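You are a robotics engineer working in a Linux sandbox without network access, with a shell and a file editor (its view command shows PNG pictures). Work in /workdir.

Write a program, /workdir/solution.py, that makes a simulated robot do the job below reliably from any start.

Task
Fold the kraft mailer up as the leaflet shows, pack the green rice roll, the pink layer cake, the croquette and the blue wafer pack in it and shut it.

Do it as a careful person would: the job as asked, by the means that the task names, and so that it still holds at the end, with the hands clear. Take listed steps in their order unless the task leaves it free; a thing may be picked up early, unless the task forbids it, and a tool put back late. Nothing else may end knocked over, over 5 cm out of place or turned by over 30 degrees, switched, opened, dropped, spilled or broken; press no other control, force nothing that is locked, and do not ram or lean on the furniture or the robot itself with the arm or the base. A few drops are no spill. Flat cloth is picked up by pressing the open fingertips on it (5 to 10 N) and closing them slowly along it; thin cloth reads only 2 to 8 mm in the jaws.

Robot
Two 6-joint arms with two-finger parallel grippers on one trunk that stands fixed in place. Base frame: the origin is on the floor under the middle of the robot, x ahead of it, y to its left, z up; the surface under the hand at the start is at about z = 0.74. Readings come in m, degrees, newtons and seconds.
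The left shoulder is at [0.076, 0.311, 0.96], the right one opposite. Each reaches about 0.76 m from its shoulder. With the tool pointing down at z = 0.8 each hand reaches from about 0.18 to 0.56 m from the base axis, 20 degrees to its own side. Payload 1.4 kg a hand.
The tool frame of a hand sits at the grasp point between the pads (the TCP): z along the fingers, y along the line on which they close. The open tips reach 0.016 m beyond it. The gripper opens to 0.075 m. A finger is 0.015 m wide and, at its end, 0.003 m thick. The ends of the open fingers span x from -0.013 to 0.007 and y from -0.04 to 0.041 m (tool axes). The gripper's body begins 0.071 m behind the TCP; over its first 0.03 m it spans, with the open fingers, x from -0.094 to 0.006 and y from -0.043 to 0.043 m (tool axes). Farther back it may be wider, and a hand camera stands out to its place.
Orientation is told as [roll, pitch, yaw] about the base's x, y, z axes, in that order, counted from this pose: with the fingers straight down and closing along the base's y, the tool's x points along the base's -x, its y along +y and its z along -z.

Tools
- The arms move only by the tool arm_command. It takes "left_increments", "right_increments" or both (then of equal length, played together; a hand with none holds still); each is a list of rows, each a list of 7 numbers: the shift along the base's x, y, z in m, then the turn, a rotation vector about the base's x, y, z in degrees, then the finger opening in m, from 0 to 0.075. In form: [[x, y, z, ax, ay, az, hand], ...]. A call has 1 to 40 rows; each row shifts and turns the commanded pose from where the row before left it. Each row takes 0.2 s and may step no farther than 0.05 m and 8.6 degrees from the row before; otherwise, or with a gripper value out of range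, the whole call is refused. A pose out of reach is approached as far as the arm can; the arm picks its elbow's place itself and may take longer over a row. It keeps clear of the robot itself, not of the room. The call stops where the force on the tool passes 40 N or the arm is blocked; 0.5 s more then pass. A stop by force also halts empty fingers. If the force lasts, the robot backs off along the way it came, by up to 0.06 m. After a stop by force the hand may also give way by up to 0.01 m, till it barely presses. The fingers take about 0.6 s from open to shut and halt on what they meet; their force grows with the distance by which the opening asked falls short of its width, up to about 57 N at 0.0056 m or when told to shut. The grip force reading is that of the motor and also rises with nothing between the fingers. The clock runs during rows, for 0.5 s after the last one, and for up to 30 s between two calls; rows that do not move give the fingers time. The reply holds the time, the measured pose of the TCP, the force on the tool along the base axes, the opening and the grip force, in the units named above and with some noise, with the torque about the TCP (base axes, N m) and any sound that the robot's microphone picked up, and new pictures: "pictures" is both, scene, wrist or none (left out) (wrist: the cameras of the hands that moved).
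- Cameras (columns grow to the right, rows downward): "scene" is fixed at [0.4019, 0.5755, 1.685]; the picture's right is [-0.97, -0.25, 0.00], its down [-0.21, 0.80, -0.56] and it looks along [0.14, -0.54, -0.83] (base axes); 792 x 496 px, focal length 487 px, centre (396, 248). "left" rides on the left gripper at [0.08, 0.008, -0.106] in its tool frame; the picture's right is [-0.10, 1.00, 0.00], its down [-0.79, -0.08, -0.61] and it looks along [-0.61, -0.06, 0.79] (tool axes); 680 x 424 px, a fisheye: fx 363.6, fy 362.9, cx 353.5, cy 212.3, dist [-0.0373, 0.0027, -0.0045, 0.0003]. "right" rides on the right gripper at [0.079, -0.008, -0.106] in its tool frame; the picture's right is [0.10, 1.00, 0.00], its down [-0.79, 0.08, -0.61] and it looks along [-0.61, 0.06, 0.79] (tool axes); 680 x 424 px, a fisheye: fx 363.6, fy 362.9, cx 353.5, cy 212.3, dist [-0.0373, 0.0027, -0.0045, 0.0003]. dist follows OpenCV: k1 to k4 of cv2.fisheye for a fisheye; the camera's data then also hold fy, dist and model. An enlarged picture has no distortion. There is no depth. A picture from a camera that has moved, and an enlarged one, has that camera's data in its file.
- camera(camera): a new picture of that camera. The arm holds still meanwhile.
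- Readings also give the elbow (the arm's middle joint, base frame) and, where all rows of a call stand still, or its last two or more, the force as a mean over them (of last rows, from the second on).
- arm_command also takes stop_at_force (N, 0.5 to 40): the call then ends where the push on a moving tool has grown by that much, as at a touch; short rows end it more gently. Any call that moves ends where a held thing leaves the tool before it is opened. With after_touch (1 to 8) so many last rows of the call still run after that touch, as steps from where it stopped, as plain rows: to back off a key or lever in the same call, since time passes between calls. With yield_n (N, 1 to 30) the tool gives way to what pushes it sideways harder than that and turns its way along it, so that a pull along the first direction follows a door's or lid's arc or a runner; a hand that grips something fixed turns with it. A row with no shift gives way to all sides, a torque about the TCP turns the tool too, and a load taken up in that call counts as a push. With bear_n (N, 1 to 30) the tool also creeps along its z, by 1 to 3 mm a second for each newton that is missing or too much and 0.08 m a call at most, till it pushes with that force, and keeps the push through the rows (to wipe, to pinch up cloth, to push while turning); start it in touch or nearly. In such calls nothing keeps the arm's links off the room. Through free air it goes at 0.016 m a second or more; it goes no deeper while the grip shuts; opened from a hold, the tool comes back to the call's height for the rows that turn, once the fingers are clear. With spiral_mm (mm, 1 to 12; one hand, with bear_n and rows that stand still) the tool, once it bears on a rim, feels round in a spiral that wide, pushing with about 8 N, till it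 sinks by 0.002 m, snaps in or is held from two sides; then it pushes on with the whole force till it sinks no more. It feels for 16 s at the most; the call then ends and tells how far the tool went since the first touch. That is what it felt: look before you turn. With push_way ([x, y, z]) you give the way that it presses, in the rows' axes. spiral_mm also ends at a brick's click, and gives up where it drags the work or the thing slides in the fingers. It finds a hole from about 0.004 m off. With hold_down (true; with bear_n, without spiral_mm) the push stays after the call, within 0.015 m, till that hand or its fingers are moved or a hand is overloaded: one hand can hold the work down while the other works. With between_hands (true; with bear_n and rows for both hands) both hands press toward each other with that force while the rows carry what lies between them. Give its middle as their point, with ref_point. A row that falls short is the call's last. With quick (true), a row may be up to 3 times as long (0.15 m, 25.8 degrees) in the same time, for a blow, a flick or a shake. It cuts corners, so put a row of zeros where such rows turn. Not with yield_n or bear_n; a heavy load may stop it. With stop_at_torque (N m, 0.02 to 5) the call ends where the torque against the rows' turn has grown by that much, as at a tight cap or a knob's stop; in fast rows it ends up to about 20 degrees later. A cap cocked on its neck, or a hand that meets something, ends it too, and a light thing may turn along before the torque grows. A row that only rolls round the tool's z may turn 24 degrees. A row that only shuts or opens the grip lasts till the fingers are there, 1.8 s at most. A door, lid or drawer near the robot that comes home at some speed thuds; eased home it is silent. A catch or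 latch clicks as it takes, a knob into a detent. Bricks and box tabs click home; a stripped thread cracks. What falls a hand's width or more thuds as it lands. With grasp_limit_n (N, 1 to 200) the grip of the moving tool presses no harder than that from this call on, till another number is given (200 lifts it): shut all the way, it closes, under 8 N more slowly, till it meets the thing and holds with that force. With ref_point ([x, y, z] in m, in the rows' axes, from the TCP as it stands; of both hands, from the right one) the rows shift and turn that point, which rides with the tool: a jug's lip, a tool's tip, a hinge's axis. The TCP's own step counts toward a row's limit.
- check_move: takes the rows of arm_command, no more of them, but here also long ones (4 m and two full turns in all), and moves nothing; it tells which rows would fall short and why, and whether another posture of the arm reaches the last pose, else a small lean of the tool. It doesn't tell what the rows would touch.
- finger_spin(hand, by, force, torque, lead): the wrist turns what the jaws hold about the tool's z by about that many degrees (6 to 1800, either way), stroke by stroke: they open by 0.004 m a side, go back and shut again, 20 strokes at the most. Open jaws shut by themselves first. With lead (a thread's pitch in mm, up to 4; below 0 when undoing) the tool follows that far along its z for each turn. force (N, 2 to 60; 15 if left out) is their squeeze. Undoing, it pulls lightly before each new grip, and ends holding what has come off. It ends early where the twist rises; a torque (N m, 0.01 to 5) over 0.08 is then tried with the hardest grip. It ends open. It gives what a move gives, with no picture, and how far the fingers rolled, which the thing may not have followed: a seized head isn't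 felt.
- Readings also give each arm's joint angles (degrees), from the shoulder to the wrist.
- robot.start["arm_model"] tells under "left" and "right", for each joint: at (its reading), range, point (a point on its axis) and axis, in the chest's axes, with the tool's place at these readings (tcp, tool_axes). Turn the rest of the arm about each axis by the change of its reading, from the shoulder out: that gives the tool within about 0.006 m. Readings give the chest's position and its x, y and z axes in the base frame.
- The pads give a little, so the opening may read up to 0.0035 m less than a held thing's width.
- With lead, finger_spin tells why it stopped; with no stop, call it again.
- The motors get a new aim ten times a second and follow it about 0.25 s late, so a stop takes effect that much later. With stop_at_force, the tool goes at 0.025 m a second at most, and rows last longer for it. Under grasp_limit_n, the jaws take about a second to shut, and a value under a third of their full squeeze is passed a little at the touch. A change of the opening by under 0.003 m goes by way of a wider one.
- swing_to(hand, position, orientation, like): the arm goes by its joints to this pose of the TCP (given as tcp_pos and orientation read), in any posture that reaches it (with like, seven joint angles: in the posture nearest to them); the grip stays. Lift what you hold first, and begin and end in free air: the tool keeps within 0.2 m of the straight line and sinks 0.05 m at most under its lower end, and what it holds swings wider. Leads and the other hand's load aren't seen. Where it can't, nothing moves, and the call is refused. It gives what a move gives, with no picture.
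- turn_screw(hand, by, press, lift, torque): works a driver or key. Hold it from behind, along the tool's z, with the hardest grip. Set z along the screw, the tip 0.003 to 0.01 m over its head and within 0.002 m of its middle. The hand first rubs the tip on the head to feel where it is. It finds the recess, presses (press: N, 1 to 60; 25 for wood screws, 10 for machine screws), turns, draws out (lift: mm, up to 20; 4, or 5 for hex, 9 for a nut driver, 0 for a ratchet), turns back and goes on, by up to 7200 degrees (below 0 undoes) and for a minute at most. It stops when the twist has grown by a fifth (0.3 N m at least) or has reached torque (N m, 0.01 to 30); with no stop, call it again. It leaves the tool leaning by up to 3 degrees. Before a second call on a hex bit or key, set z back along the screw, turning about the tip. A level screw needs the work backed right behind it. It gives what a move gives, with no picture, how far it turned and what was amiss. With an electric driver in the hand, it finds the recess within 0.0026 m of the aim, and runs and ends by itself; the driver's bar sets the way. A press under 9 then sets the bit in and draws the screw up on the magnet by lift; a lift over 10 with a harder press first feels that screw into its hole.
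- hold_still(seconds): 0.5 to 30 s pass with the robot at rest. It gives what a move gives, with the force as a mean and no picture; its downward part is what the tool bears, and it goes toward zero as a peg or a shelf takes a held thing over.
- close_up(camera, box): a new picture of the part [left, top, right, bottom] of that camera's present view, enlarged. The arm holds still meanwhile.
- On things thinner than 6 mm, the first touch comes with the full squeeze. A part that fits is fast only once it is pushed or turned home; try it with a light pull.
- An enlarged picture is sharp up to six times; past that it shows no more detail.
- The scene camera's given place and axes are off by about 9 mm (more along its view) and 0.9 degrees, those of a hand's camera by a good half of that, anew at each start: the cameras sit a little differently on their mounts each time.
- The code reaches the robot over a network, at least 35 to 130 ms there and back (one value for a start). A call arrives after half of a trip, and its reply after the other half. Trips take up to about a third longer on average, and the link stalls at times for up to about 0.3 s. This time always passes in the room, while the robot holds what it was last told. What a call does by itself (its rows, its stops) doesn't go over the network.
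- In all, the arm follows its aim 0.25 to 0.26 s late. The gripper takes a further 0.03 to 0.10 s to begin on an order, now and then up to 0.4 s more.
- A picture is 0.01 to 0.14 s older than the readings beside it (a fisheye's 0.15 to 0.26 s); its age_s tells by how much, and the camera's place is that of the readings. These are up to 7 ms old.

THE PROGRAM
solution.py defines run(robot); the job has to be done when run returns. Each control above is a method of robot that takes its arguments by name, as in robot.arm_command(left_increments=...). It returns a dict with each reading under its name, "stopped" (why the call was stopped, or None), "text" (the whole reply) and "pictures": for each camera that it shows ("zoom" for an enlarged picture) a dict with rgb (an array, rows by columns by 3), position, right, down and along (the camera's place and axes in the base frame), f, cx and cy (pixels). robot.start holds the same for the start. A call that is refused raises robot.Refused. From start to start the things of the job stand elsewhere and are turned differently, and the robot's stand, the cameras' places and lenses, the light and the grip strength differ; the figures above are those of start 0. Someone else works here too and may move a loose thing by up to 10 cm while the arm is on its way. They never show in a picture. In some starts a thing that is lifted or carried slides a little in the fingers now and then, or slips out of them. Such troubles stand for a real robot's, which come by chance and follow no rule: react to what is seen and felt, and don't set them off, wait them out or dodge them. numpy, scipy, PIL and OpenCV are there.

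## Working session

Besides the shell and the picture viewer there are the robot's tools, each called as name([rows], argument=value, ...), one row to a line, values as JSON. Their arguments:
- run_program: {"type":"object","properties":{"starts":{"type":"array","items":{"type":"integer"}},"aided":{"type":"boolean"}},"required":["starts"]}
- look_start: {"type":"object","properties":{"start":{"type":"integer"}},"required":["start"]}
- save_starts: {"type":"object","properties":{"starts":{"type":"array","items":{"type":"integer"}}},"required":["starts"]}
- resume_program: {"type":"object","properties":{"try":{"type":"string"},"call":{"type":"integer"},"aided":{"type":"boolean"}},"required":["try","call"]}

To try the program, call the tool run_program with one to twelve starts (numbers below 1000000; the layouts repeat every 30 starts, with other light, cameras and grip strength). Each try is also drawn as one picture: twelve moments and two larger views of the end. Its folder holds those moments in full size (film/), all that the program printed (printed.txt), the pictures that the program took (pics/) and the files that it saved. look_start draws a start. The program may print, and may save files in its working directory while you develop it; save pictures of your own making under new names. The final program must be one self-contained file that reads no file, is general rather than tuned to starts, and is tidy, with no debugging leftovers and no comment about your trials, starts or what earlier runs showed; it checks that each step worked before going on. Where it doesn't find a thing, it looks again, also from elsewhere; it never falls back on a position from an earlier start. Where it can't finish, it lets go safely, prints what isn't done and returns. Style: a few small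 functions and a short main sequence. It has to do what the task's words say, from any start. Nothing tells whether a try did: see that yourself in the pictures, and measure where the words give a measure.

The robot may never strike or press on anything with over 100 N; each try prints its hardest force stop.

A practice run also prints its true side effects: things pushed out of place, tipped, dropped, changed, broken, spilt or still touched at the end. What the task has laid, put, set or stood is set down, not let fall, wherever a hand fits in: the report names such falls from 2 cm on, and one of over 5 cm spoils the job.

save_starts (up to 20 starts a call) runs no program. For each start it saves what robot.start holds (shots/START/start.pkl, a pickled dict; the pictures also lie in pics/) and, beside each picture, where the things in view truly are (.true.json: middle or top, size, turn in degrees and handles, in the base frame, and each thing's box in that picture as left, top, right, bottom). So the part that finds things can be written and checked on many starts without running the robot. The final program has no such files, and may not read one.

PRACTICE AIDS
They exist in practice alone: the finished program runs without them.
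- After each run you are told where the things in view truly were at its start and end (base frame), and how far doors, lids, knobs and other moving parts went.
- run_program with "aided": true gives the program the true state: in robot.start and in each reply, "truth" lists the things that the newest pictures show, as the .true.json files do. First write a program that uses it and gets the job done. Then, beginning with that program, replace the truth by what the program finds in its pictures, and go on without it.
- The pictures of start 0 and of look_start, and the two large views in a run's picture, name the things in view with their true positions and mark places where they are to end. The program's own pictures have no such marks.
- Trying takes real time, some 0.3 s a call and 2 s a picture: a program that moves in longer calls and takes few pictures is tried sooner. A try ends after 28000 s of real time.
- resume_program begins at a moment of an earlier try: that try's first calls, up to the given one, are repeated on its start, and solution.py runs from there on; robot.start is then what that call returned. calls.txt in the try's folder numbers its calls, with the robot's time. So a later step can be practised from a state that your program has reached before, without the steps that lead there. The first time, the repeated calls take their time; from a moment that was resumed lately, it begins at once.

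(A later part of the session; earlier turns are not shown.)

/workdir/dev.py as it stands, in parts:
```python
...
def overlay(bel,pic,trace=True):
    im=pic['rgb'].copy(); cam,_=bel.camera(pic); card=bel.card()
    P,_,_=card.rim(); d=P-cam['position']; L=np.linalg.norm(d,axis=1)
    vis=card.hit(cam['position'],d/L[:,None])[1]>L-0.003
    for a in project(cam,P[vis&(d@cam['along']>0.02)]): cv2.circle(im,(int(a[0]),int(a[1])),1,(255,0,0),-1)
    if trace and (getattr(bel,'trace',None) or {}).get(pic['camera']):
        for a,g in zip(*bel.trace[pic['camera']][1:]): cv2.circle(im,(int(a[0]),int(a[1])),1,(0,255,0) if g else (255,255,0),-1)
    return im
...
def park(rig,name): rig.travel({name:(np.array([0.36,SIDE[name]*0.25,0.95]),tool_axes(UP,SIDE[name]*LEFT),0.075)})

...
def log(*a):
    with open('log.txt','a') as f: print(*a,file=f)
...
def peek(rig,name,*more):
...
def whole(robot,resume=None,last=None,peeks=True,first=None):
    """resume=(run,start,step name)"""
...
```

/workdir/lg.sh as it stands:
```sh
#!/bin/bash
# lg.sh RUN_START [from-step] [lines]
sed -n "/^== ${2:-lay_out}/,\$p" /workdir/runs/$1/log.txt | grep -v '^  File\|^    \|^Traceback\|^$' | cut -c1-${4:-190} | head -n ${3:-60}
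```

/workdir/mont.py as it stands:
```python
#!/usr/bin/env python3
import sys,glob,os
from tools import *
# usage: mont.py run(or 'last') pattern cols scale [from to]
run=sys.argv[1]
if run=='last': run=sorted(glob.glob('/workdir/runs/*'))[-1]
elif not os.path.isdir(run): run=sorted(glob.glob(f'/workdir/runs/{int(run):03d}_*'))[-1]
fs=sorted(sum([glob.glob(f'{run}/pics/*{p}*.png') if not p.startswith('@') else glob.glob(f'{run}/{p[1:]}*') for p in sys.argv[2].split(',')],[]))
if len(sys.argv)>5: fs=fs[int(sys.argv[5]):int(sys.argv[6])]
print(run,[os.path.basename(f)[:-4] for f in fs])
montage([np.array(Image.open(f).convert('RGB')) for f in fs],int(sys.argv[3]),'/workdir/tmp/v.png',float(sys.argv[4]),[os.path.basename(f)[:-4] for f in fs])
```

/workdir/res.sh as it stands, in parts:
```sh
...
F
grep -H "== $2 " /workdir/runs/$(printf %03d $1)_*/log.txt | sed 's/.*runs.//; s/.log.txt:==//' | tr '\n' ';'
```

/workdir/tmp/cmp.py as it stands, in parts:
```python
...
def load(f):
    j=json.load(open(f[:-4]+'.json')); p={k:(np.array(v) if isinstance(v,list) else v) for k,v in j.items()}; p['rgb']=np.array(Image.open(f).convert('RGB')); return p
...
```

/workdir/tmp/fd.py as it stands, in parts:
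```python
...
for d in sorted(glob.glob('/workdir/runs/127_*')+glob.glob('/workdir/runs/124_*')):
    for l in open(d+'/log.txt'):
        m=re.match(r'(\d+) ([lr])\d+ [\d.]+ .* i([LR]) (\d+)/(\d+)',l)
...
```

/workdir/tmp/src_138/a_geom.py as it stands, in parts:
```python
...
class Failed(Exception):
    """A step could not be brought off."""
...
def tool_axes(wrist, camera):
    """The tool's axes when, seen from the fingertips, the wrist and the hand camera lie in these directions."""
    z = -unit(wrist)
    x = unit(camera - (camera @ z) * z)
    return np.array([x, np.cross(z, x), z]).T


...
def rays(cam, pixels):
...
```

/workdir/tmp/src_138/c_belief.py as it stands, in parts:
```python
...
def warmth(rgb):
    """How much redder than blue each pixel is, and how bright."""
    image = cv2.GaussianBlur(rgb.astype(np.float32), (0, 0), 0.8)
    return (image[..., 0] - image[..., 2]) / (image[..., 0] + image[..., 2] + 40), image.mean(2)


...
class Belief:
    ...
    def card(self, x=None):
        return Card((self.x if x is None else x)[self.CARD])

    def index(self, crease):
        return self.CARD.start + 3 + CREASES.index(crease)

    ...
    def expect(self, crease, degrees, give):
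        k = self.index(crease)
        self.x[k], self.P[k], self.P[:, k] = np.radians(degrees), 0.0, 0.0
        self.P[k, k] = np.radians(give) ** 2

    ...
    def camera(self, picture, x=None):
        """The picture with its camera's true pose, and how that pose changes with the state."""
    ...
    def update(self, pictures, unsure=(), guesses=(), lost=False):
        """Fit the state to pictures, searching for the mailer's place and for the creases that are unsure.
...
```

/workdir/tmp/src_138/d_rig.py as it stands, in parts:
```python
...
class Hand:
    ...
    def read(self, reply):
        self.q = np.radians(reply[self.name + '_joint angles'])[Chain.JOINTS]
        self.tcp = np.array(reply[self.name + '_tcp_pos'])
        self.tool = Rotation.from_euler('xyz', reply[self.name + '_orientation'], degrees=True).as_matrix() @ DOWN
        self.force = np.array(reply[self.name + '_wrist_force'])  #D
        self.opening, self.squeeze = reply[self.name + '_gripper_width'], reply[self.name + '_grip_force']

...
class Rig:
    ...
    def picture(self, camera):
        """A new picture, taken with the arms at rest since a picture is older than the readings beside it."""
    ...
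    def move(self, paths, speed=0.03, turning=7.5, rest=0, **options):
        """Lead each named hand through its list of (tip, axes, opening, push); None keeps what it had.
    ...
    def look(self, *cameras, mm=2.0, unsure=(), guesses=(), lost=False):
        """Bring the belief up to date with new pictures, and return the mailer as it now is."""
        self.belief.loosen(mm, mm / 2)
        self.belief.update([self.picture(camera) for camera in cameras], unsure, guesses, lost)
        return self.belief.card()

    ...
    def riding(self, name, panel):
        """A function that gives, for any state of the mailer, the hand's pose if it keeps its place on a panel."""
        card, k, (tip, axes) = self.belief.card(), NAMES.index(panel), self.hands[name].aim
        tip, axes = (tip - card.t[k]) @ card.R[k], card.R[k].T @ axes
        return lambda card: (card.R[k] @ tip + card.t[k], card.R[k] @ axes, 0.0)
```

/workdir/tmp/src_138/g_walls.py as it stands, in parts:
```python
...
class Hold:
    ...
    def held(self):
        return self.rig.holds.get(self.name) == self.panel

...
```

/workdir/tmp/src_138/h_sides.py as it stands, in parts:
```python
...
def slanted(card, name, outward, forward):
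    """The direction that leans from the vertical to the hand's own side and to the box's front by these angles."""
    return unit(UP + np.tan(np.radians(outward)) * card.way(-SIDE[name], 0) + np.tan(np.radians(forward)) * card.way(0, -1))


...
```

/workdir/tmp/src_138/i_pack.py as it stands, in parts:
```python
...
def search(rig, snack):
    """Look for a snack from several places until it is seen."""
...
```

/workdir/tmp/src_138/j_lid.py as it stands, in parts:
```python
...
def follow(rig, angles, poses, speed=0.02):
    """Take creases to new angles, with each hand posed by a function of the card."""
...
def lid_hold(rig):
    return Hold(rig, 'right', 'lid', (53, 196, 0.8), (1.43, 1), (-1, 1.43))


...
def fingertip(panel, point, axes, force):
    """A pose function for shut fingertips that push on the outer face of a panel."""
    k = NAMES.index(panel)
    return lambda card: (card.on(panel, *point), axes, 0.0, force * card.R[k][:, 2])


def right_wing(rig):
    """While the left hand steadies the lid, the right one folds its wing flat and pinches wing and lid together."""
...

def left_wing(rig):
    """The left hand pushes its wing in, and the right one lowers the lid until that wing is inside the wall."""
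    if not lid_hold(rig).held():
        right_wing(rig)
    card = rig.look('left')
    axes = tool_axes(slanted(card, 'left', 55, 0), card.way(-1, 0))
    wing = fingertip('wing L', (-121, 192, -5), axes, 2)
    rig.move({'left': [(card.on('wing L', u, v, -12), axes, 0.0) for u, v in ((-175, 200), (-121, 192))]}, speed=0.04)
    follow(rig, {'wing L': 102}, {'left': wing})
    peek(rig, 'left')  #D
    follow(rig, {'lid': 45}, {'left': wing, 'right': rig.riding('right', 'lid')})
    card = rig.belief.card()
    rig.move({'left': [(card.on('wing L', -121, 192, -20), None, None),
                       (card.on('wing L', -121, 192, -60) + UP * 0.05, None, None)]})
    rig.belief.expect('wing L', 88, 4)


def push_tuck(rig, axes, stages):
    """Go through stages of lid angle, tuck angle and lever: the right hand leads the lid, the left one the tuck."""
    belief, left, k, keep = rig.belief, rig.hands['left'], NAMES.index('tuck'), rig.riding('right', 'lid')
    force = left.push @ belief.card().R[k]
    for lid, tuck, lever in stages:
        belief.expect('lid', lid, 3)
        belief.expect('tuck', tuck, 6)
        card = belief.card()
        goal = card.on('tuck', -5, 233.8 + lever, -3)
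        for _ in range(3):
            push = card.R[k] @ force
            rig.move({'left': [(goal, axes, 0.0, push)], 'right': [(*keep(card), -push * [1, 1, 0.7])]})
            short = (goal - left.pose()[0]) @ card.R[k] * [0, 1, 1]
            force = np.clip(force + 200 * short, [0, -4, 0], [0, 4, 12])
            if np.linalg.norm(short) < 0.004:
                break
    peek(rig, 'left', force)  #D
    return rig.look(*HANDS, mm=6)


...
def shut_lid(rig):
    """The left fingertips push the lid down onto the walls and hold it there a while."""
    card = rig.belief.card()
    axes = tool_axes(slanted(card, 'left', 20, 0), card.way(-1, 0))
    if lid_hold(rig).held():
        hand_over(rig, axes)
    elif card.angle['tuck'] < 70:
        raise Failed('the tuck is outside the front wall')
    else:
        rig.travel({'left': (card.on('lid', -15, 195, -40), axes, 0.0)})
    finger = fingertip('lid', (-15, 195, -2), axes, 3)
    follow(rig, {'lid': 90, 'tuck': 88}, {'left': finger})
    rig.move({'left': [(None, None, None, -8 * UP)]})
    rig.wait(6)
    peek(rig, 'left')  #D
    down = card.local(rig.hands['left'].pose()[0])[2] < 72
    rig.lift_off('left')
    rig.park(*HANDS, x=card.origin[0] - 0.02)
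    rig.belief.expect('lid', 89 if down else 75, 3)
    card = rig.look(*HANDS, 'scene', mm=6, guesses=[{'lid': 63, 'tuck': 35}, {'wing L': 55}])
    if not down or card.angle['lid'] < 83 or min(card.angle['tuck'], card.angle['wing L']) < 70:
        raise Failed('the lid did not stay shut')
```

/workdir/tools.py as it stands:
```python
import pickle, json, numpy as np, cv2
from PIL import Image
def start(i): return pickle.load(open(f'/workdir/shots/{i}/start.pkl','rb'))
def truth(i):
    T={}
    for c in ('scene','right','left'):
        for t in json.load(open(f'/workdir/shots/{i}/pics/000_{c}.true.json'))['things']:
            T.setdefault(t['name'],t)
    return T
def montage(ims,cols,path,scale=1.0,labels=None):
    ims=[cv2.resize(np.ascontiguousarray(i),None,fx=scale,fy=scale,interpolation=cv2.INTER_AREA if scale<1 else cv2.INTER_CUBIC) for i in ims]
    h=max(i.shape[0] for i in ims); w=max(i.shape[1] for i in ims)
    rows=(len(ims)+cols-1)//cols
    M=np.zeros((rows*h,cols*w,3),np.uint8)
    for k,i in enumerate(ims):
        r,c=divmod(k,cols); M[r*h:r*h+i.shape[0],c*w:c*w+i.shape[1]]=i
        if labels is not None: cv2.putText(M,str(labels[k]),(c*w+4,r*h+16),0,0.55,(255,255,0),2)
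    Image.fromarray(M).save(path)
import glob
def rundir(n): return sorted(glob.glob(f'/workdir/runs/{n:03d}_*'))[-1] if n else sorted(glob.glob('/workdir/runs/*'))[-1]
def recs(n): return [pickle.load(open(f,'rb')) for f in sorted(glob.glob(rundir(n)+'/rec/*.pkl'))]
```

View /workdir/tmp/v.png

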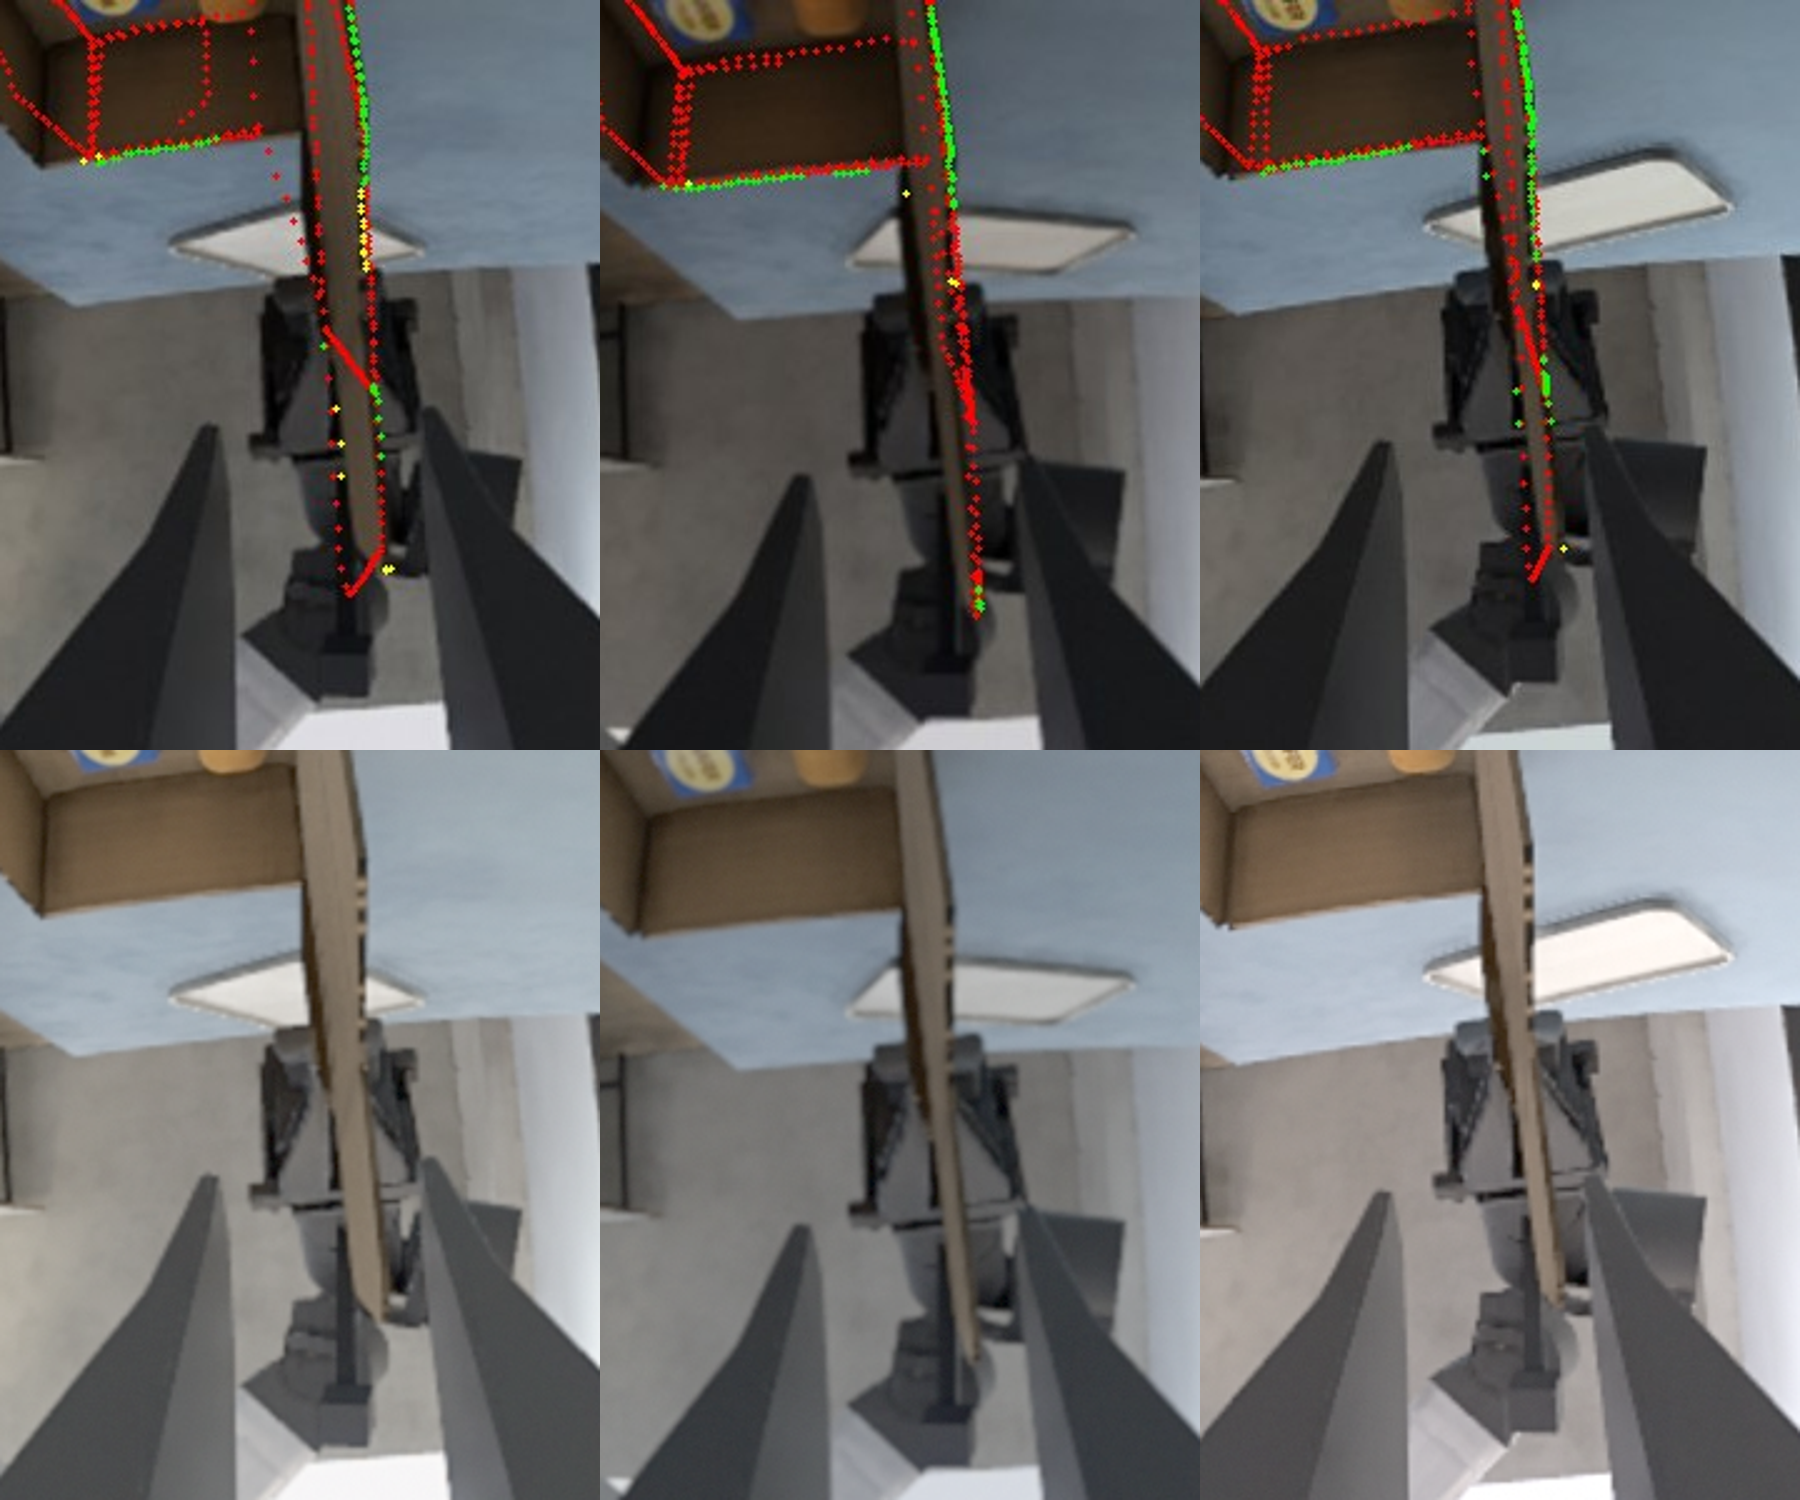

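```bash
cd /workdir; cat > t18.py <<'E'
from dev import *
import glob,re,sys
def flap_seen(belief,picture,crease,angle):
    cam=belief.camera(picture)[0]
    warm,light=(image[2::4,2::4] for image in warmth(picture['rgb']))
    sight=rays(cam,np.indices(warm.shape)[::-1].reshape(2,-1).T*4+2.5)
    def met(degrees):
        x=belief.x.copy(); x[belief.index(crease)]=np.radians(degrees)
        return belief.card(x).hit(cam['position'],sight)[0].reshape(warm.shape)
    own=(met(angle)==NAMES.index(crease))&(met(178)<0)
    return '%4d k%.2f t%.2f'%(own.sum(),((warm>0.09)&(light>45))[own].sum()/max(own.sum(),1),((warm<0.02)&(light>70))[own].sum()/max(own.sum(),1))
for d in sorted(glob.glob('runs/13[48]_*')):
    L=open(d+'/log.txt').read()
    m=re.search(r'== tuck_in \d+\n(\d+) ',L); e=re.search(r'== end (\d+)',L)
    if not m: continue
    out=[d[5:]]
    b,pics,uns,_=pickle.load(open(f'{d}/bp/{int(m.group(1)):04d}.pkl','rb')); b.update(pics,uns)
    out.append(flap_seen(b,pics[1],'wing L',88))
    b,pics,uns,_=pickle.load(open(f'{d}/bp/{int(e.group(1)):04d}.pkl','rb')); b.update(pics,uns)
    out+=['| L',flap_seen(b,pics[1],'wing L',-10),'| R',flap_seen(b,pics[0],'wing R',-10)]
    print(*out)
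E
python t18.py
```

```text
134_start330  106 k0.01 t0.00 | L   77 k0.00 t0.82 | R   83 k0.00 t0.95
134_start332   57 k0.07 t0.00 | L   96 k0.02 t0.48 | R   89 k0.00 t0.39
134_start333  102 k0.13 t0.00 | L   80 k0.03 t0.91 | R   82 k0.00 t0.96
134_start335  113 k0.35 t0.00 | L   80 k0.01 t0.03 | R   91 k0.07 t0.74
134_start337   70 k0.17 t0.00 | L   82 k0.06 t0.05 | R   82 k0.02 t0.90
134_start338  128 k0.05 t0.00 | L   82 k0.00 t0.34 | R   80 k0.01 t0.95
134_start339  109 k0.46 t0.00 | L   88 k0.00 t0.76 | R   85 k0.02 t0.95
134_start340  105 k0.05 t0.00 | L   93 k0.01 t0.94 | R   92 k0.00 t0.50
134_start341  153 k0.25 t0.00 | L   84 k0.01 t0.89 | R   82 k0.00 t0.23
134_start342  111 k0.31 t0.00 | L   78 k0.03 t0.94 | R   90 k0.03 t0.89
134_start346   54 k0.04 t0.00 | L   85 k0.00 t0.34 | R   86 k0.03 t0.06
138_start347  116 k0.31 t0.00 | L   82 k0.01 t0.94 | R   78 k0.00 t0.78
138_start351   85 k0.00 t0.00 | L   90 k0.00 t0.52 | R   91 k0.00 t0.69
138_start352  106 k0.03 t0.00 | L   83 k0.01 t0.70 | R   93 k0.01 t0.37
138_start353   93 k0.20 t0.00 | L   79 k0.04 t0.33 | R   78 k0.00 t0.46
138_start354  186 k0.11 t0.67 | L   78 k0.99 t0.00 | R   88 k0.00 t0.92
138_start357   57 k0.00 t0.00 | L   76 k0.00 t0.51 | R   84 k0.00 t0.90
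138_start358  110 k0.58 t0.00 | L   87 k0.02 t0.80 | R   79 k0.06 t0.04
138_start359   87 k0.28 t0.00 | L   93 k0.04 t0.88 | R   90 k0.03 t0.88
138_start361  144 k0.17 t0.00 | L   76 k0.01 t0.57 | R   79 k0.00 t0.92
138_start364   95 k0.05 t0.00 | L   90 k0.06 t0.28 | R   93 k0.04 t0.88
138_start372  106 k0.04 t0.00 | L   86 k0.00 t0.95 | R   83 k0.00 t0.54
138_start375  149 k0.37 t0.00 | L   84 k0.01 t0.82 | R   88 k0.00 t0.01
```

```bash
cd /workdir; python - <<'E'
p='src/j_lid.py'; s=open(p).read()
old=s[s.index('def left_wing(rig):'):s.index('def push_tuck(')]
new='''def flap_colours(rig, camera, crease, angle):
    """The shares of kraft and of table that a camera sees where a flap at this angle would stand out from the mailer."""
    belief, picture = rig.belief, rig.picture(camera)
    cam = belief.camera(picture)[0]
    warm, light = (image[2::4, 2::4] for image in warmth(picture['rgb']))
    sight = rays(cam, np.indices(warm.shape)[::-1].reshape(2, -1).T * 4 + 2.5)

    def met(degrees):
        x = belief.x.copy()
        x[belief.index(crease)] = np.radians(degrees)
        return belief.card(x).hit(cam['position'], sight)[0].reshape(warm.shape)

    own = (met(angle) == NAMES.index(crease)) & (met(178) < 0)
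    shares = [colour[own].sum() / max(own.sum(), 30) for colour in ((warm > 0.09) & (light > 45), (warm < 0.02) & (light > 70))]
    log('flap', camera, crease, own.sum(), np.round(100 * np.array(shares)))  #D
    return shares


def push_wing(rig, card, behind):
    """The left hand pushes its wing in, and the right one lowers the lid until that wing is inside the wall."""
    axes = tool_axes(slanted(card, 'left', 55, 0), card.way(-1, 0))
    wing = fingertip('wing L', (-121, 192, -5), axes, 2)
    rig.move({'left': [(card.on('wing L', u, v, -off), axes, 0.0)
                       for u, v, off in ((-175, 200, behind), (-121, 192, behind), (-121, 192, 12))]}, speed=0.04)
    follow(rig, {'wing L': 102}, {'left': wing})
    peek(rig, 'left')  #D
    follow(rig, {'lid': 45}, {'left': wing, 'right': rig.riding('right', 'lid')})
    card = rig.belief.card()
    rig.move({'left': [(card.on('wing L', -121, 192, -20), None, None),
                       (card.on('wing L', -121, 192, -60) + UP * 0.05, None, None)]})
    rig.belief.expect('wing L', 88, 4)


def left_wing(rig):
    """Fold the left wing in; where the table shows in its place, raise the lid and go at it again."""
    if not lid_hold(rig).held():
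        right_wing(rig)
    card = rig.look('left')
    for behind in (24, 30, 36):
        behind = -20 if behind == 24 and globals().get('FORCE_MISS') else behind  #D
        push_wing(rig, card, behind)
        if flap_colours(rig, 'right', 'wing L', 88)[1] < 0.3:
            return
        log('WING MISSED')  #D
        rig.park('left')
        follow(rig, {'lid': 0}, {'right': rig.riding('right', 'lid')})
        rig.belief.expect('wing L', 0, 10)
        card = rig.look(*HANDS, mm=4)
    raise Failed('the left wing could not be folded')


'''
s=s.replace(old,new)
s=s.replace("""        raise Failed('the lid did not stay shut')""","""        raise Failed('the lid did not stay shut')
    if any(flap_colours(rig, camera, wing, -10)[0] > 0.5 for camera, wing in (('right', 'wing L'), ('left', 'wing R'))):
        raise Failed('a wing of the lid is outside the box')""")
open(p,'w').write(s)
E
cat > solution.py <<'E'
import sys; sys.path.insert(0,'/workdir')
import dev
from dev import *
dev.FORCE_MISS=True
def run(robot): whole(robot,(138,int(os.getcwd().split('start')[-1]),'left_wing'),peeks=False)
E
grep -H "== left_wing " runs/138_*/log.txt | sed 's/.*runs.//; s/.log.txt:==//' | tr '\n' ';'
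```

```text
138_start347 left_wing 482;138_start351 left_wing 476;138_start352 left_wing 495;138_start353 left_wing 471;138_start354 left_wing 378;138_start357 left_wing 427;138_start358 left_wing 442;138_start359 left_wing 482;138_start361 left_wing 444;138_start364 left_wing 407;138_start372 left_wing 430;138_start375 left_wing 406;
```

resume_program(try="138_start354", call=378, aided=true)

```text
start 354: the program ran to its end; ended at 713 s after 79 calls; force stops 0; side effects: none; picture: runs/139_start354/film.png
truly, at the start (base frame, m): kraft mailer middle [0.45, 0.015, 0.741], turned 172.0 degrees; green rice roll middle [0.46, 0.329, 0.754], turned 14.0 degrees; kraft mailer inside top [0.449, 0.011, 0.742], turned 172.0 degrees; pink layer cake middle [0.446, 0.407, 0.754], turned 5.0 degrees; croquette middle [0.478, -0.501, 0.754], turned 25.0 degrees; blue wafer pack middle [0.44, -0.431, 0.753], turned 34.0 degrees; kraft mailer right front ear middle [0.347, 0.117, 0.741], turned to -0.0 degrees (shut 90.0, open 0.0); kraft mailer right lid wing middle [0.321, -0.148, 0.741], turned to 0.0 degrees (shut 90.0, open 0.0); kraft mailer right wall top middle [0.295, 0.035, 0.741], turned to 0.0 degrees (shut 90.0, open 0.0); kraft mailer right back ear middle [0.324, -0.057, 0.741], turned to 0.0 degrees (shut 90.0, open 0.0); kraft mailer right inner wall middle [0.263, 0.04, 0.741], turned to 0.0 degrees (shut 90.0, open 0.0); kraft mailer right outer wall middle [0.328, 0.031, 0.741], turned to -0.0 degrees (shut 90.0, open 0.0); kraft mailer lid middle [0.427, -0.16, 0.741], turned to 0.0 degrees (shut 90.0, open 0.0); kraft mailer back wall middle [0.438, -0.073, 0.741], turned to -0.0 degrees (shut 90.0, open 0.0); kraft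 mailer front wall middle [0.462, 0.103, 0.741], turned to 0.0 degrees (shut 90.0, open 0.0); kraft mailer tuck flap middle [0.416, -0.244, 0.741], turned to -0.0 degrees (shut 90.0, open 0.0)
truly, at the end (base frame, m): kraft mailer left wall top middle [0.439, 0.107, 0.803], turned to 89.3 degrees (shut 90.0, open 0.0); kraft mailer right wall top middle [0.424, -0.072, 0.803], turned to 90.1 degrees (shut 90.0, open 0.0); kraft mailer left front ear middle [0.404, 0.11, 0.773], turned to 89.6 degrees (shut 90.0, open 0.0); kraft mailer left outer wall middle [0.439, 0.109, 0.772], turned to 89.6 degrees (shut 90.0, open 0.0); snack tray middle [0.453, 0.367, 0.745], turned 10.0 degrees; kraft mailer left inner wall middle [0.439, 0.104, 0.773], turned to 90.1 degrees (shut 90.0, open 0.0); kraft mailer right outer wall middle [0.423, -0.074, 0.772], turned to 89.6 degrees (shut 90.0, open 0.0); kraft mailer right inner wall middle [0.424, -0.069, 0.773], turned to 89.2 degrees (shut 90.0, open 0.0); kraft mailer right front ear middle [0.388, -0.069, 0.773], turned to 89.5 degrees (shut 90.0, open 0.0); kraft mailer right lid wing middle [0.425, -0.06, 0.778], turned to 103.2 degrees (shut 90.0, open 0.0); kraft mailer lid middle [0.432, 0.017, 0.801], turned to 91.6 degrees (shut 90.0, open 0.0); kraft mailer front wall middle [0.371, 0.023, 0.771], turned to 84.3 degrees (shut 90.0, open 0.0); kraft mailer tuck flap middle [0.376, 0.022, 0.771], turned to 87.8 degrees (shut 90.0, open 0.0); snack tray middle [0.459, -0.466, 0.745], turned 28.0 degrees
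truly, parts that move: kraft mailer right front ear turns from 90 (shut) to 0 (open) degrees: -0 at the start, -80.2 to 168.9 on the way, 89.5 at the end; kraft mailer right lid wing turns from 90 (shut) to 0 (open) degrees: 0 at the start, 0 to 172 on the way, 103.2 at the end; kraft mailer right wall top turns from 90 (shut) to 0 (open) degrees: 0 at the start, 0 to 100.9 on the way, 90.1 at the end; kraft mailer right back ear turns from 90 (shut) to 0 (open) degrees: 0 at the start, -7.5 to 172 on the way, 89.5 at the end; kraft mailer right inner wall turns from 90 (shut) to 0 (open) degrees: 0 at the start, 0 to 106.5 on the way, 89.2 at the end; kraft mailer right outer wall turns from 90 (shut) to 0 (open) degrees: -0 at the start, -0 to 90.4 on the way, 89.6 at the end; kraft mailer lid turns from 90 (shut) to 0 (open) degrees: 0 at the start, -3.4 to 91.6 on the way, 91.6 at the end; kraft mailer back wall turns from 90 (shut) to 0 (open) degrees: -0 at the start, -1 to 141.7 on the way, 90.5 at the end
DONE
```

```bash
cd /workdir; ./lg.sh 139_start354 left_wing; python mont.py runs/139_start354 @ov/ 4 0.6
```

```text
== left_wing 378
380 l103 0.17>0.19 JUMP {'x': 10} E(443,3,272) T-E(-18,15,-4) feR 90/93 wR 172/172
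flap right wing L 160 [19. 71.]
WING MISSED
391 l154 r158 0.94 E(436,12,265) T-E(-2,3,1) tilt3
flap right wing L 129 [32.  0.]
== tuck_in 397
401 l144 r123 0.99 E(435,11,264) T-E(-6,5,1) tilt1 lid 42/40
423 l74 r153 0.99 E(439,13,264) T-E(-5,4,0) tuck 94/108 wL 88/88
428 l128 r110 1.00 E(441,11,263) T-E(-6,5,1) lid 52/51 tuck 109/120
  MISS 430 right 0.005 [ 17.  51. 145. -88.  57.  92.]
434 l80 r62 1.00 E(439,10,264) T-E(-5,6,0) lid 73/71
finger [ -5.9 -52.8  60.4]
  MISS 434 right 0.005 [ 17.  51. 145. -88.  57.  92.]
437 l65 1.00 E(438,9,264) T-E(-7,9,1) front 84/89 tuck 98/100
== shut_lid 437
440 l125 0.99 E(438,8,264) T-E(-7,10,1)
  MISS 441 right 0.005 [ 17.  51. 145. -88.  57.  92.]
446 r118 0.88 E(434,7,264) T-E(-3,11,1) lid 80/71 beL 90/99 wR 103/100
455 l211 r254 s94 0.76 E(439,10,264) lid 92/87 tuck 88/87
flap right wing L 86 [ 0. 91.]
flap left wing R 73 [  0. 100.]
== end 457
runs/139_start354 ['0380_left', '0391_left', '0391_right', '0401_left', '0401_right', '0423_left', '0423_right', '0428_left', '0428_right', '0434_left', '0434_right', '0437_left', '0440_left', '0446_right', '0455_left', '0455_right', '0455_scene']
```

View /workdir/tmp/v.png

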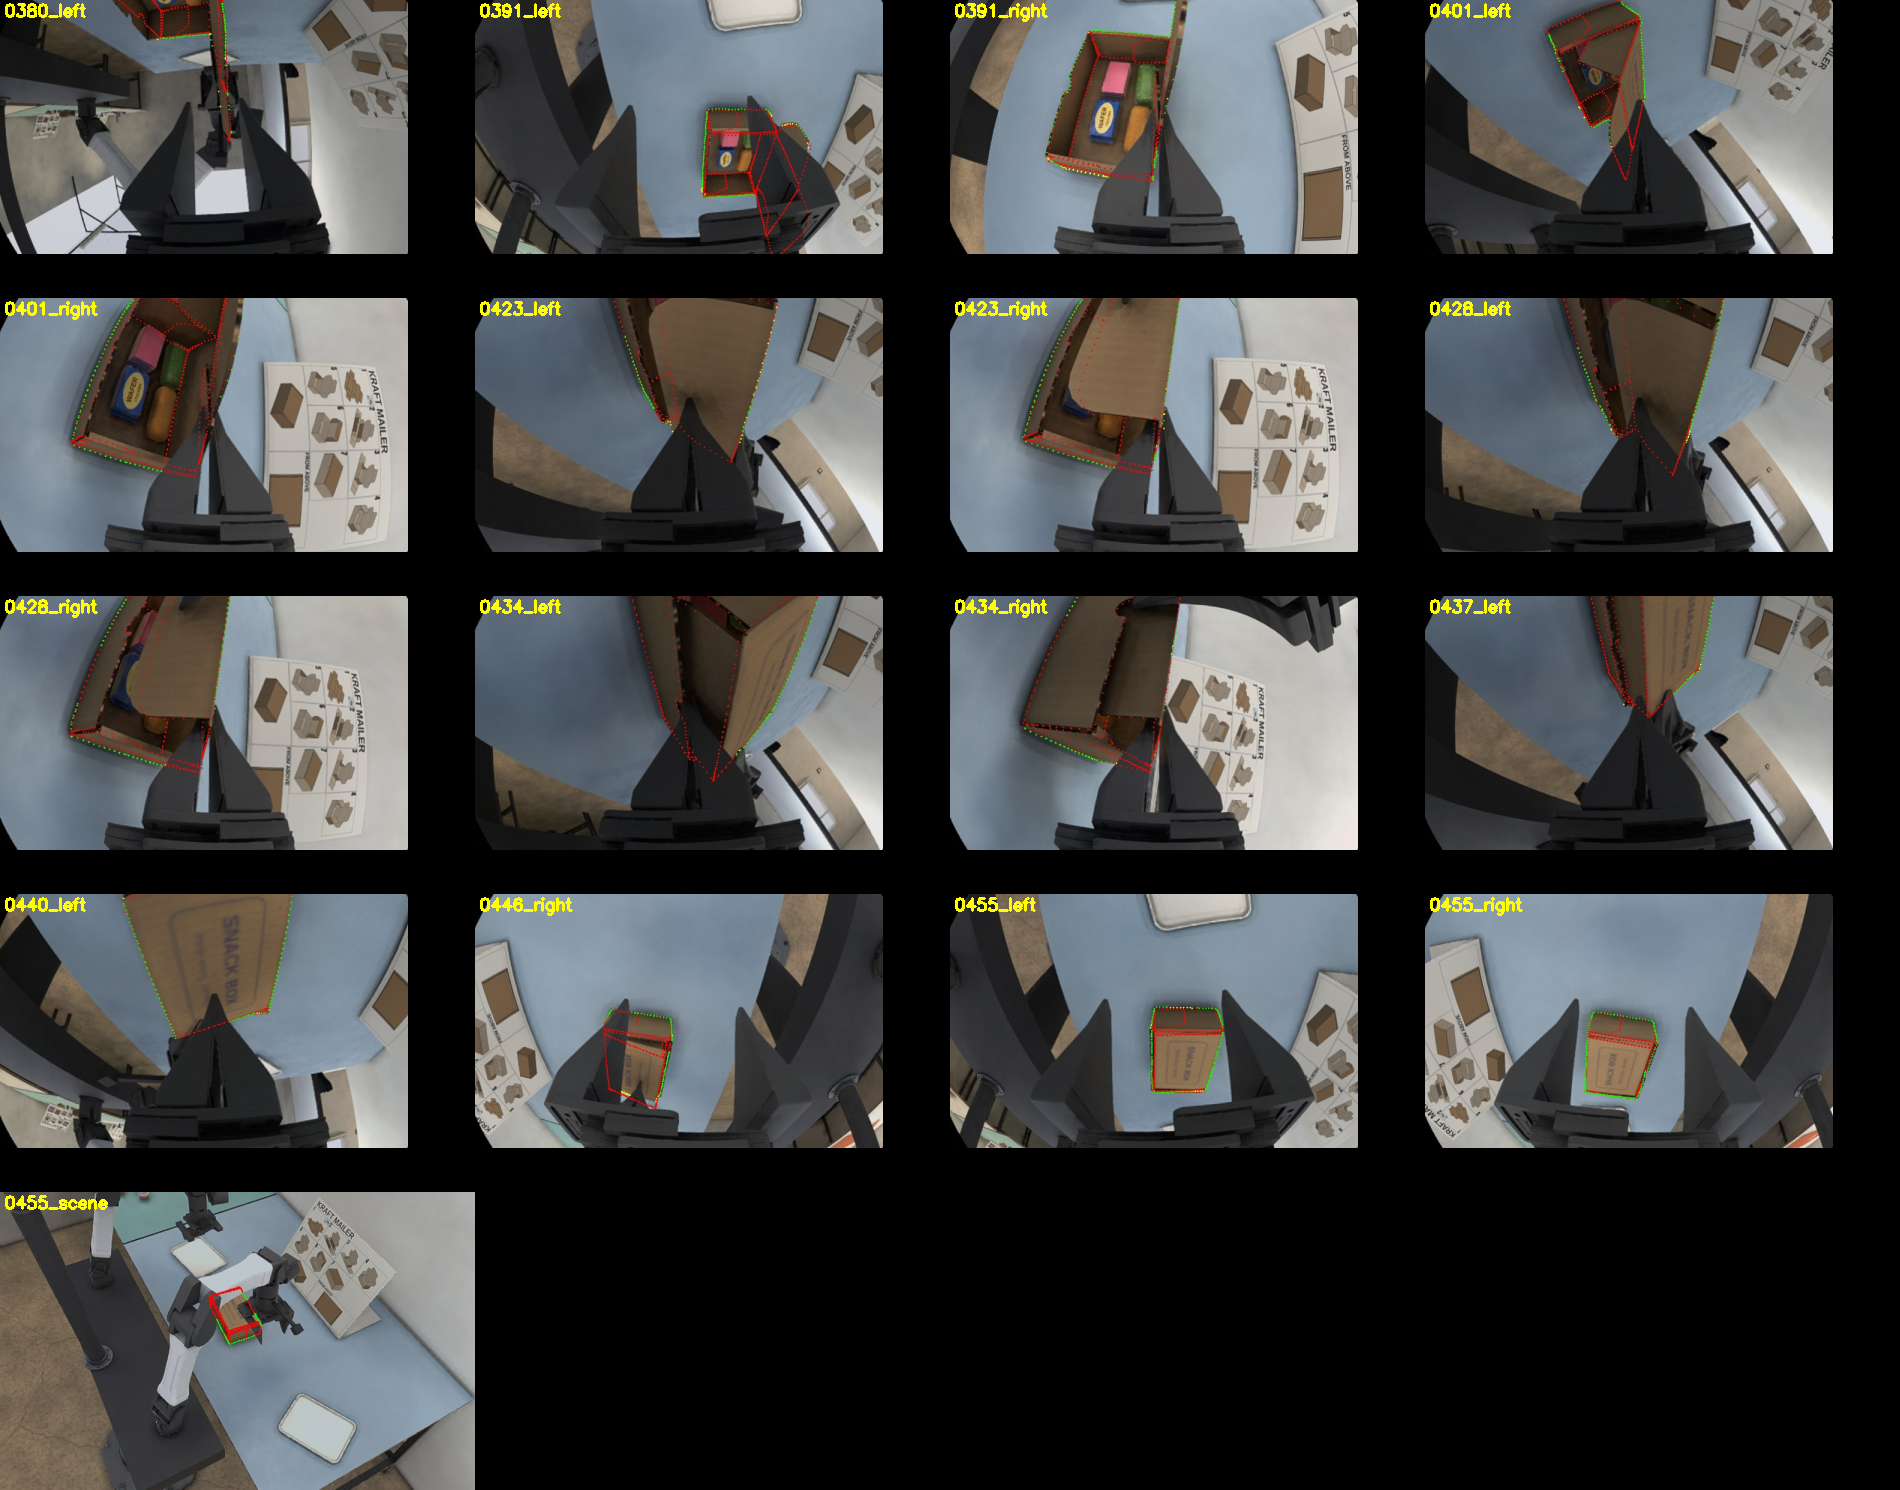

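```bash
cd /workdir; python - <<'E'
p='src/j_lid.py'; s=open(p).read()
s=s.replace("""    card = rig.look('left')
    for behind in (24, 30, 36):
        behind = -20 if behind == 24 and globals().get('FORCE_MISS') else behind  #D
""","""    card = rig.look('right', 'left')
    for behind in (24, 30, 36):
""")
open(p,'w').write(s)
E
sed -n 110,215p src/g_walls.py; ./lg.sh 138_start358 raise_front 30; python rr.py 138_start358 right 126 139 | cut -c1-200;  python rr.py 138_start358 left 126 139 | cut -c1-200
```

```text
            tip = path[-1][0]
            path = ([(tip + UP * lift, axes, 0.0) for tip, axes, _, _ in path[:1] + path]
                    + [(tip + UP * z, None, None) for z in np.linspace(lift, 0, 5)[1:]]
                    + [(tip, None, None, -share * force * UP) for share in (0.5, 1.0)])
        self.rig.move({self.name: path[1:]}, speed=0.02, turning=6)

    def bend(self, angles, force=3.0):
        belief = self.rig.belief
        end = belief.x.copy()
        end[[belief.index(crease) for crease in angles]] = np.radians(list(angles.values()))
        self.lead(end[belief.CARD], force=force)
        for crease, angle in angles.items():
            belief.expect(crease, angle, 3)
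        belief.loosen(3, 1.5)

    def carry(self, x, y, yaw, lift=0.012):
        belief = self.rig.belief
        end = belief.x[belief.CARD].copy()
        end[:3] = x, y, end[2] + np.radians(wrap(yaw - np.degrees(end[2])))
        self.lead(end, lift)
        belief.x[belief.CARD] = end
        belief.loosen(5, 3)

    def roll(self, degrees, force=3.0):
        """Tip the box by so much about its edge on this hand's side."""
        card = self.rig.belief.card()
        (tip, axes), edge = self.rig.hands[self.name].aim, card.at(-SIDE[self.name] * 92, 0, 0)
        R = spin(card.way(0, -SIDE[self.name]), degrees)
        self.rig.move({self.name: [(edge + R @ (tip - edge), R @ axes, 0.0, -force * UP)]}, turning=4)

    def release(self):
        if self.held():
            tip, axes = self.rig.hands[self.name].aim
            self.rig.holds[self.name] = None
            self.rig.move({self.name: [(None, None, width) for width in (0.004, 0.008, 0.014, 0.022, 0.03)]
                           + [(tip - (self.clear + 10) / 1000 * axes[:, 2], None, None)]})
            self.rig.belief.loosen(3, 1.5)


def front_hold(rig, name):
    u = -SIDE[name]
    return Hold(rig, name, 'front', (u * 59, -100), (u * 0.53, -1), (u, 0))


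def flatten_front(rig, name, force):
    """With the outer finger of the hand that pinches it, press the front wall down and let it rise again.

    Returns whether the wall went nearly flat.
    """
    card, hand, gap = rig.belief.card(), rig.hands[name], 0.04
    hinge = Hinge(card.at(-SIDE[name] * 64, -58, 0.8), card.way(0, -1))
    axes = tool_axes(slanted(card, name, 29, 25), card.way(-SIDE[name], 0))
    across = axes[:, 1] * np.sign(axes[:, 1] @ card.way(0, 1)) * gap / 2

    def pad(angle, push=0.0):
        return hinge.at(angle, 51, 2) + across, axes, gap, push * hinge.way(angle + 85)

    rig.holds[name] = None
    rig.move({name: [pad(88), pad(100, 3), pad(115, 4), pad(130, 4.5), pad(145, 7), pad(155, force - 2), pad(163, force)]},
             speed=0.015)
    rig.wait(8)
    peek(rig, name)  #D
    _, ahead, higher = card.local(hand.pose()[0]) - card.local(hand.aim[0])
    rig.move({name: [pad(145, 4), pad(130), pad(115), pad(100), pad(92), (pad(92)[0] - 0.07 * axes[:, 2], None, None)]})
    rig.belief.loosen(3, 1.5)
    if ahead < -12:
        raise Failed('the finger slid off the front wall')
    rig.belief.expect('front', 98, 6)
    for side in 'LR':
        rig.belief.expect('front ear ' + side, -40, 8)
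    return higher < 5


def crease_front(rig):
    """While one hand holds the base down, the other lifts the front wall off the table."""
    card, name, holder, side = rig.belief.card(), rig.front_hand, rig.lid_hand, SIDE[rig.lid_hand]
    rig.press_on(holder, card.at(30 * side, 15, 1.6), tool_axes(leaning(card.way(0, 1), 45), card.way(-side, 0)), 20)
    card = rig.look(name)
    for _ in range(4):
        if card.angle['front'] < 25:
            scoop(rig, name, Hinge(card.at(30 * side, -58, 0.8), card.way(0, -1)), 61, 74)
            rig.belief.expect('front', 25, 12)
            card = rig.look(name, unsure=['front'])
    if card.angle['front'] < 25:
        raise Failed('the front wall could not be lifted off the table')
    rig.move({name: [(card.at(30 * side, -130, 90), None, None)]})
    rig.lift_off(holder)
    rig.belief.expect('front', card.angle['front'] - 6, 5)


def get_under_lid(rig):
    """One hand presses the front wall down, which tips the blank up, and the other slides its fingers under the lid."""
    card, name, tipper, side = rig.belief.card(), rig.lid_hand, rig.front_hand, SIDE[rig.lid_hand]
    axes = tool_axes(leaning(card.way(0, -1), 15), card.way(-side, 0))
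    rig.travel({name: (card.at(0, 330, 90), tool_axes(leaning(card.way(0, 1), 55), card.way(-side, 0)), 0.0),
                tipper: (card.at(0, -80, 90), axes, 0.0)})
    card = rig.look(*HANDS, mm=4)
    front, back = (Hinge(card.at(0, v * 58, 0.8), card.way(0, v)) for v in (-1, 1))
    under, flat = max(4, card.angle['back'] - 12), card.angle['back'] < 16
    arc = [(front.at(angle, 42, -1), None, None) for angle in np.linspace(card.angle['front'] + 20, 0, 8)]
    sweep(rig, name, back, [(under + 12, 275, 55), (under, 265, 55)])
    if flat:
        rig.move({tipper: arc + [(None, None, None, -2 * UP)]}, speed=0.02)
    peek(rig, tipper)  #D
    sweep(rig, name, back, [(under, 265, 55), (under, 205, 55)])
    if flat:
== raise_front 123
126 l114 0.97 E(443,64,-68) T-E(-1,-3,-1) front 49/49
take left front [-3.4 -0.9  0.8]
132 r220 0.99 E(424,67,-84) T-E(-1,-3,-1) front 89/90
  ! 137 stopped in row 10 (right hand): the force on the tool passed its limit at 40 N (the readin 
RETRY raise_front a hand was stopped on its way
147 l185 r199 s233 0.94 E(436,73,-93) T-E(0,-3,-2)
150 l123 0.99 E(433,72,-93) T-E(3,-2,-2) front 74/75 back 75/75
take left front [ 2.6 -5.  -1.1]
156 r221 0.99 E(416,65,-84) T-E(0,-5,-2) front 90/90
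168 l192 r233 0.99 E(416,66,-85) T-E(1,-6,-1) feL -45/-45 feR -46/-46
== first_ears 168
171 l147 1.00 E(416,64,-84) T-E(1,-4,-2) front 98/99
take left front [ 5.  -2.3  3.6]
176 r222 0.99 E(412,66,-85) T-E(1,-6,-1) front 90/91
182 r153 1.00 E(412,68,-84) T-E(0,-3,-1) beR 101/89
188 r157 1.00 E(412,69,-85) T-E(-1,-5,-1) feR 94/89 beR 101/88
193 l192 r236 0.99 E(412,70,-85) T-E(-1,-6,-1)
== second_ears 193
196 r177 1.00 E(412,69,-85) T-E(-1,-5,-1) back 69/69 feR 94/87 beR 101/85
take right front [6.7 6.2 2.6]
201 l166 0.99 E(409,69,-85) T-E(-2,-6,-2) feR 94/87 beR 101/85
  MISS 201 left 0.010 [  -9.   25.  121.   16.   49. -118.]
207 l162 0.99 E(407,68,-86) T-E(-0,-8,-2) beL 101/90 beR 101/85
213 l153 0.99 E(406,68,-85) T-E(-0,-7,-2) feL 95/89 beL 101/90 beR 101/85
== first_side 213
216 l115 0.99 E(409,68,-85) T-E(-3,-7,-2) beL 101/90 beR 101/85
take left back ear L [4.7 2.4 4.1]
slant 48
223 r152 0.99 E(404,66,-86) T-E(1,-4,-1) tilt1 back 92/92 beL 83/84 beR 101/85
126 cam left []
127 246.1 {'l': 5} [ 358.1 -191.9  964.4] F [0.1, 0.4, -1.5] w 0.0743 0.0  
128 248.0 {'l': 5} [ 358.1 -191.9  964.5] F [-0.6, 0.0, -1.1] w 0.0743 0.1  
129 250.9 {'l': 12} [ 358.1 -191.9  964.6] F [0.1, -0.2, 0.0] w 0.0743 0.1  
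130 254.2 {'l': 13} [ 358.2 -191.9  964.7] F [0.4, 1.6, -1.1] w 0.0743 0.0  
131 255.2 {} [ 358.2 -191.9  964.7] F [-0.2, 0.0, -1.2] w 0.0743 0.0  
132 cam right []
133 257.2 {'r': 6} [454.8  12.1 846.7] F [-6.3, -4.9, 0.0] w 0.0 37.2  
134 258.3 {'r': 2} [450.   10.3 755.3] F [-5.2, -4.4, 3.3] w 0.0 36.9  
135 259.9 {'r': 5} [450.   10.6 754.2] F [-5.7, -4.9, 8.6] w 0.0 36.9  
136 261.4 {'r': 4} [449.4   8.4 753. ] F [-2.1, -3.1, 19.2] w 0.0 37.3  
137 263.9 {'l': 11} [454.9  10.2 755.5] F [2.1, 0.3, -0.1] w 0.0 0.0 stopped in row 10 (right hand): the force on the tool passed its limit at 40 N (the readings are from after the stop); the commande
138 265.1 {'l': 3} [454.9  10.3 755.6] F [0.4, 0.0, 0.2] w 0.0 0.0  
139 267.3 {'l': 8} [455.1  10.5 755.6] F [1.0, -1.1, 0.6] w 0.0 0.1  
126 cam left []
127 246.1 {'l': 5} [328.6  71.7 793.6] F [-3.3, 1.8, 3.1] w 0.0396 0.1  
128 248.0 {'l': 5} [329.   71.3 792.9] F [-1.2, 1.1, 0.7] w 0.0016 53.1  
129 250.9 {'l': 12} [368.1  86.6 800.3] F [-3.4, 1.3, 1.0] w 0.0016 53.3  
130 254.2 {'l': 13} [357.9 107.5 798.8] F [-1.5, 1.0, 3.7] w 0.0016 53.0  
131 255.2 {} [357.9 107.5 798.8] F [-1.5, 1.2, 4.0] w 0.0016 53.0  
132 cam right []
133 257.2 {'r': 6} [358.  107.6 798.7] F [-2.1, 0.1, 2.7] w 0.0016 53.2  
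134 258.3 {'r': 2} [358.  107.5 798.7] F [-1.5, -0.7, 1.8] w 0.0016 52.6  
135 259.9 {'r': 5} [357.9 107.5 798.6] F [-1.8, 0.9, 2.3] w 0.0016 53.5  
136 261.4 {'r': 4} [358.2 108.  798.4] F [-0.2, 0.1, 2.7] w 0.0016 53.6  
137 263.9 {'l': 11} [412.5 124.  803. ] F [-1.1, 1.9, 3.6] w 0.0395 0.0 stopped in row 10 (right hand): the force on the tool passed its limit at 40 N (the readings are from after the stop); the comma
138 265.1 {'l': 3} [413.3 124.8 803.1] F [-2.4, 0.6, 1.8] w 0.0518 0.3  
139 267.3 {'l': 8} [376.7 160.9 896.7] F [-0.3, -1.1, -1.3] w 0.0518 0.2  
```

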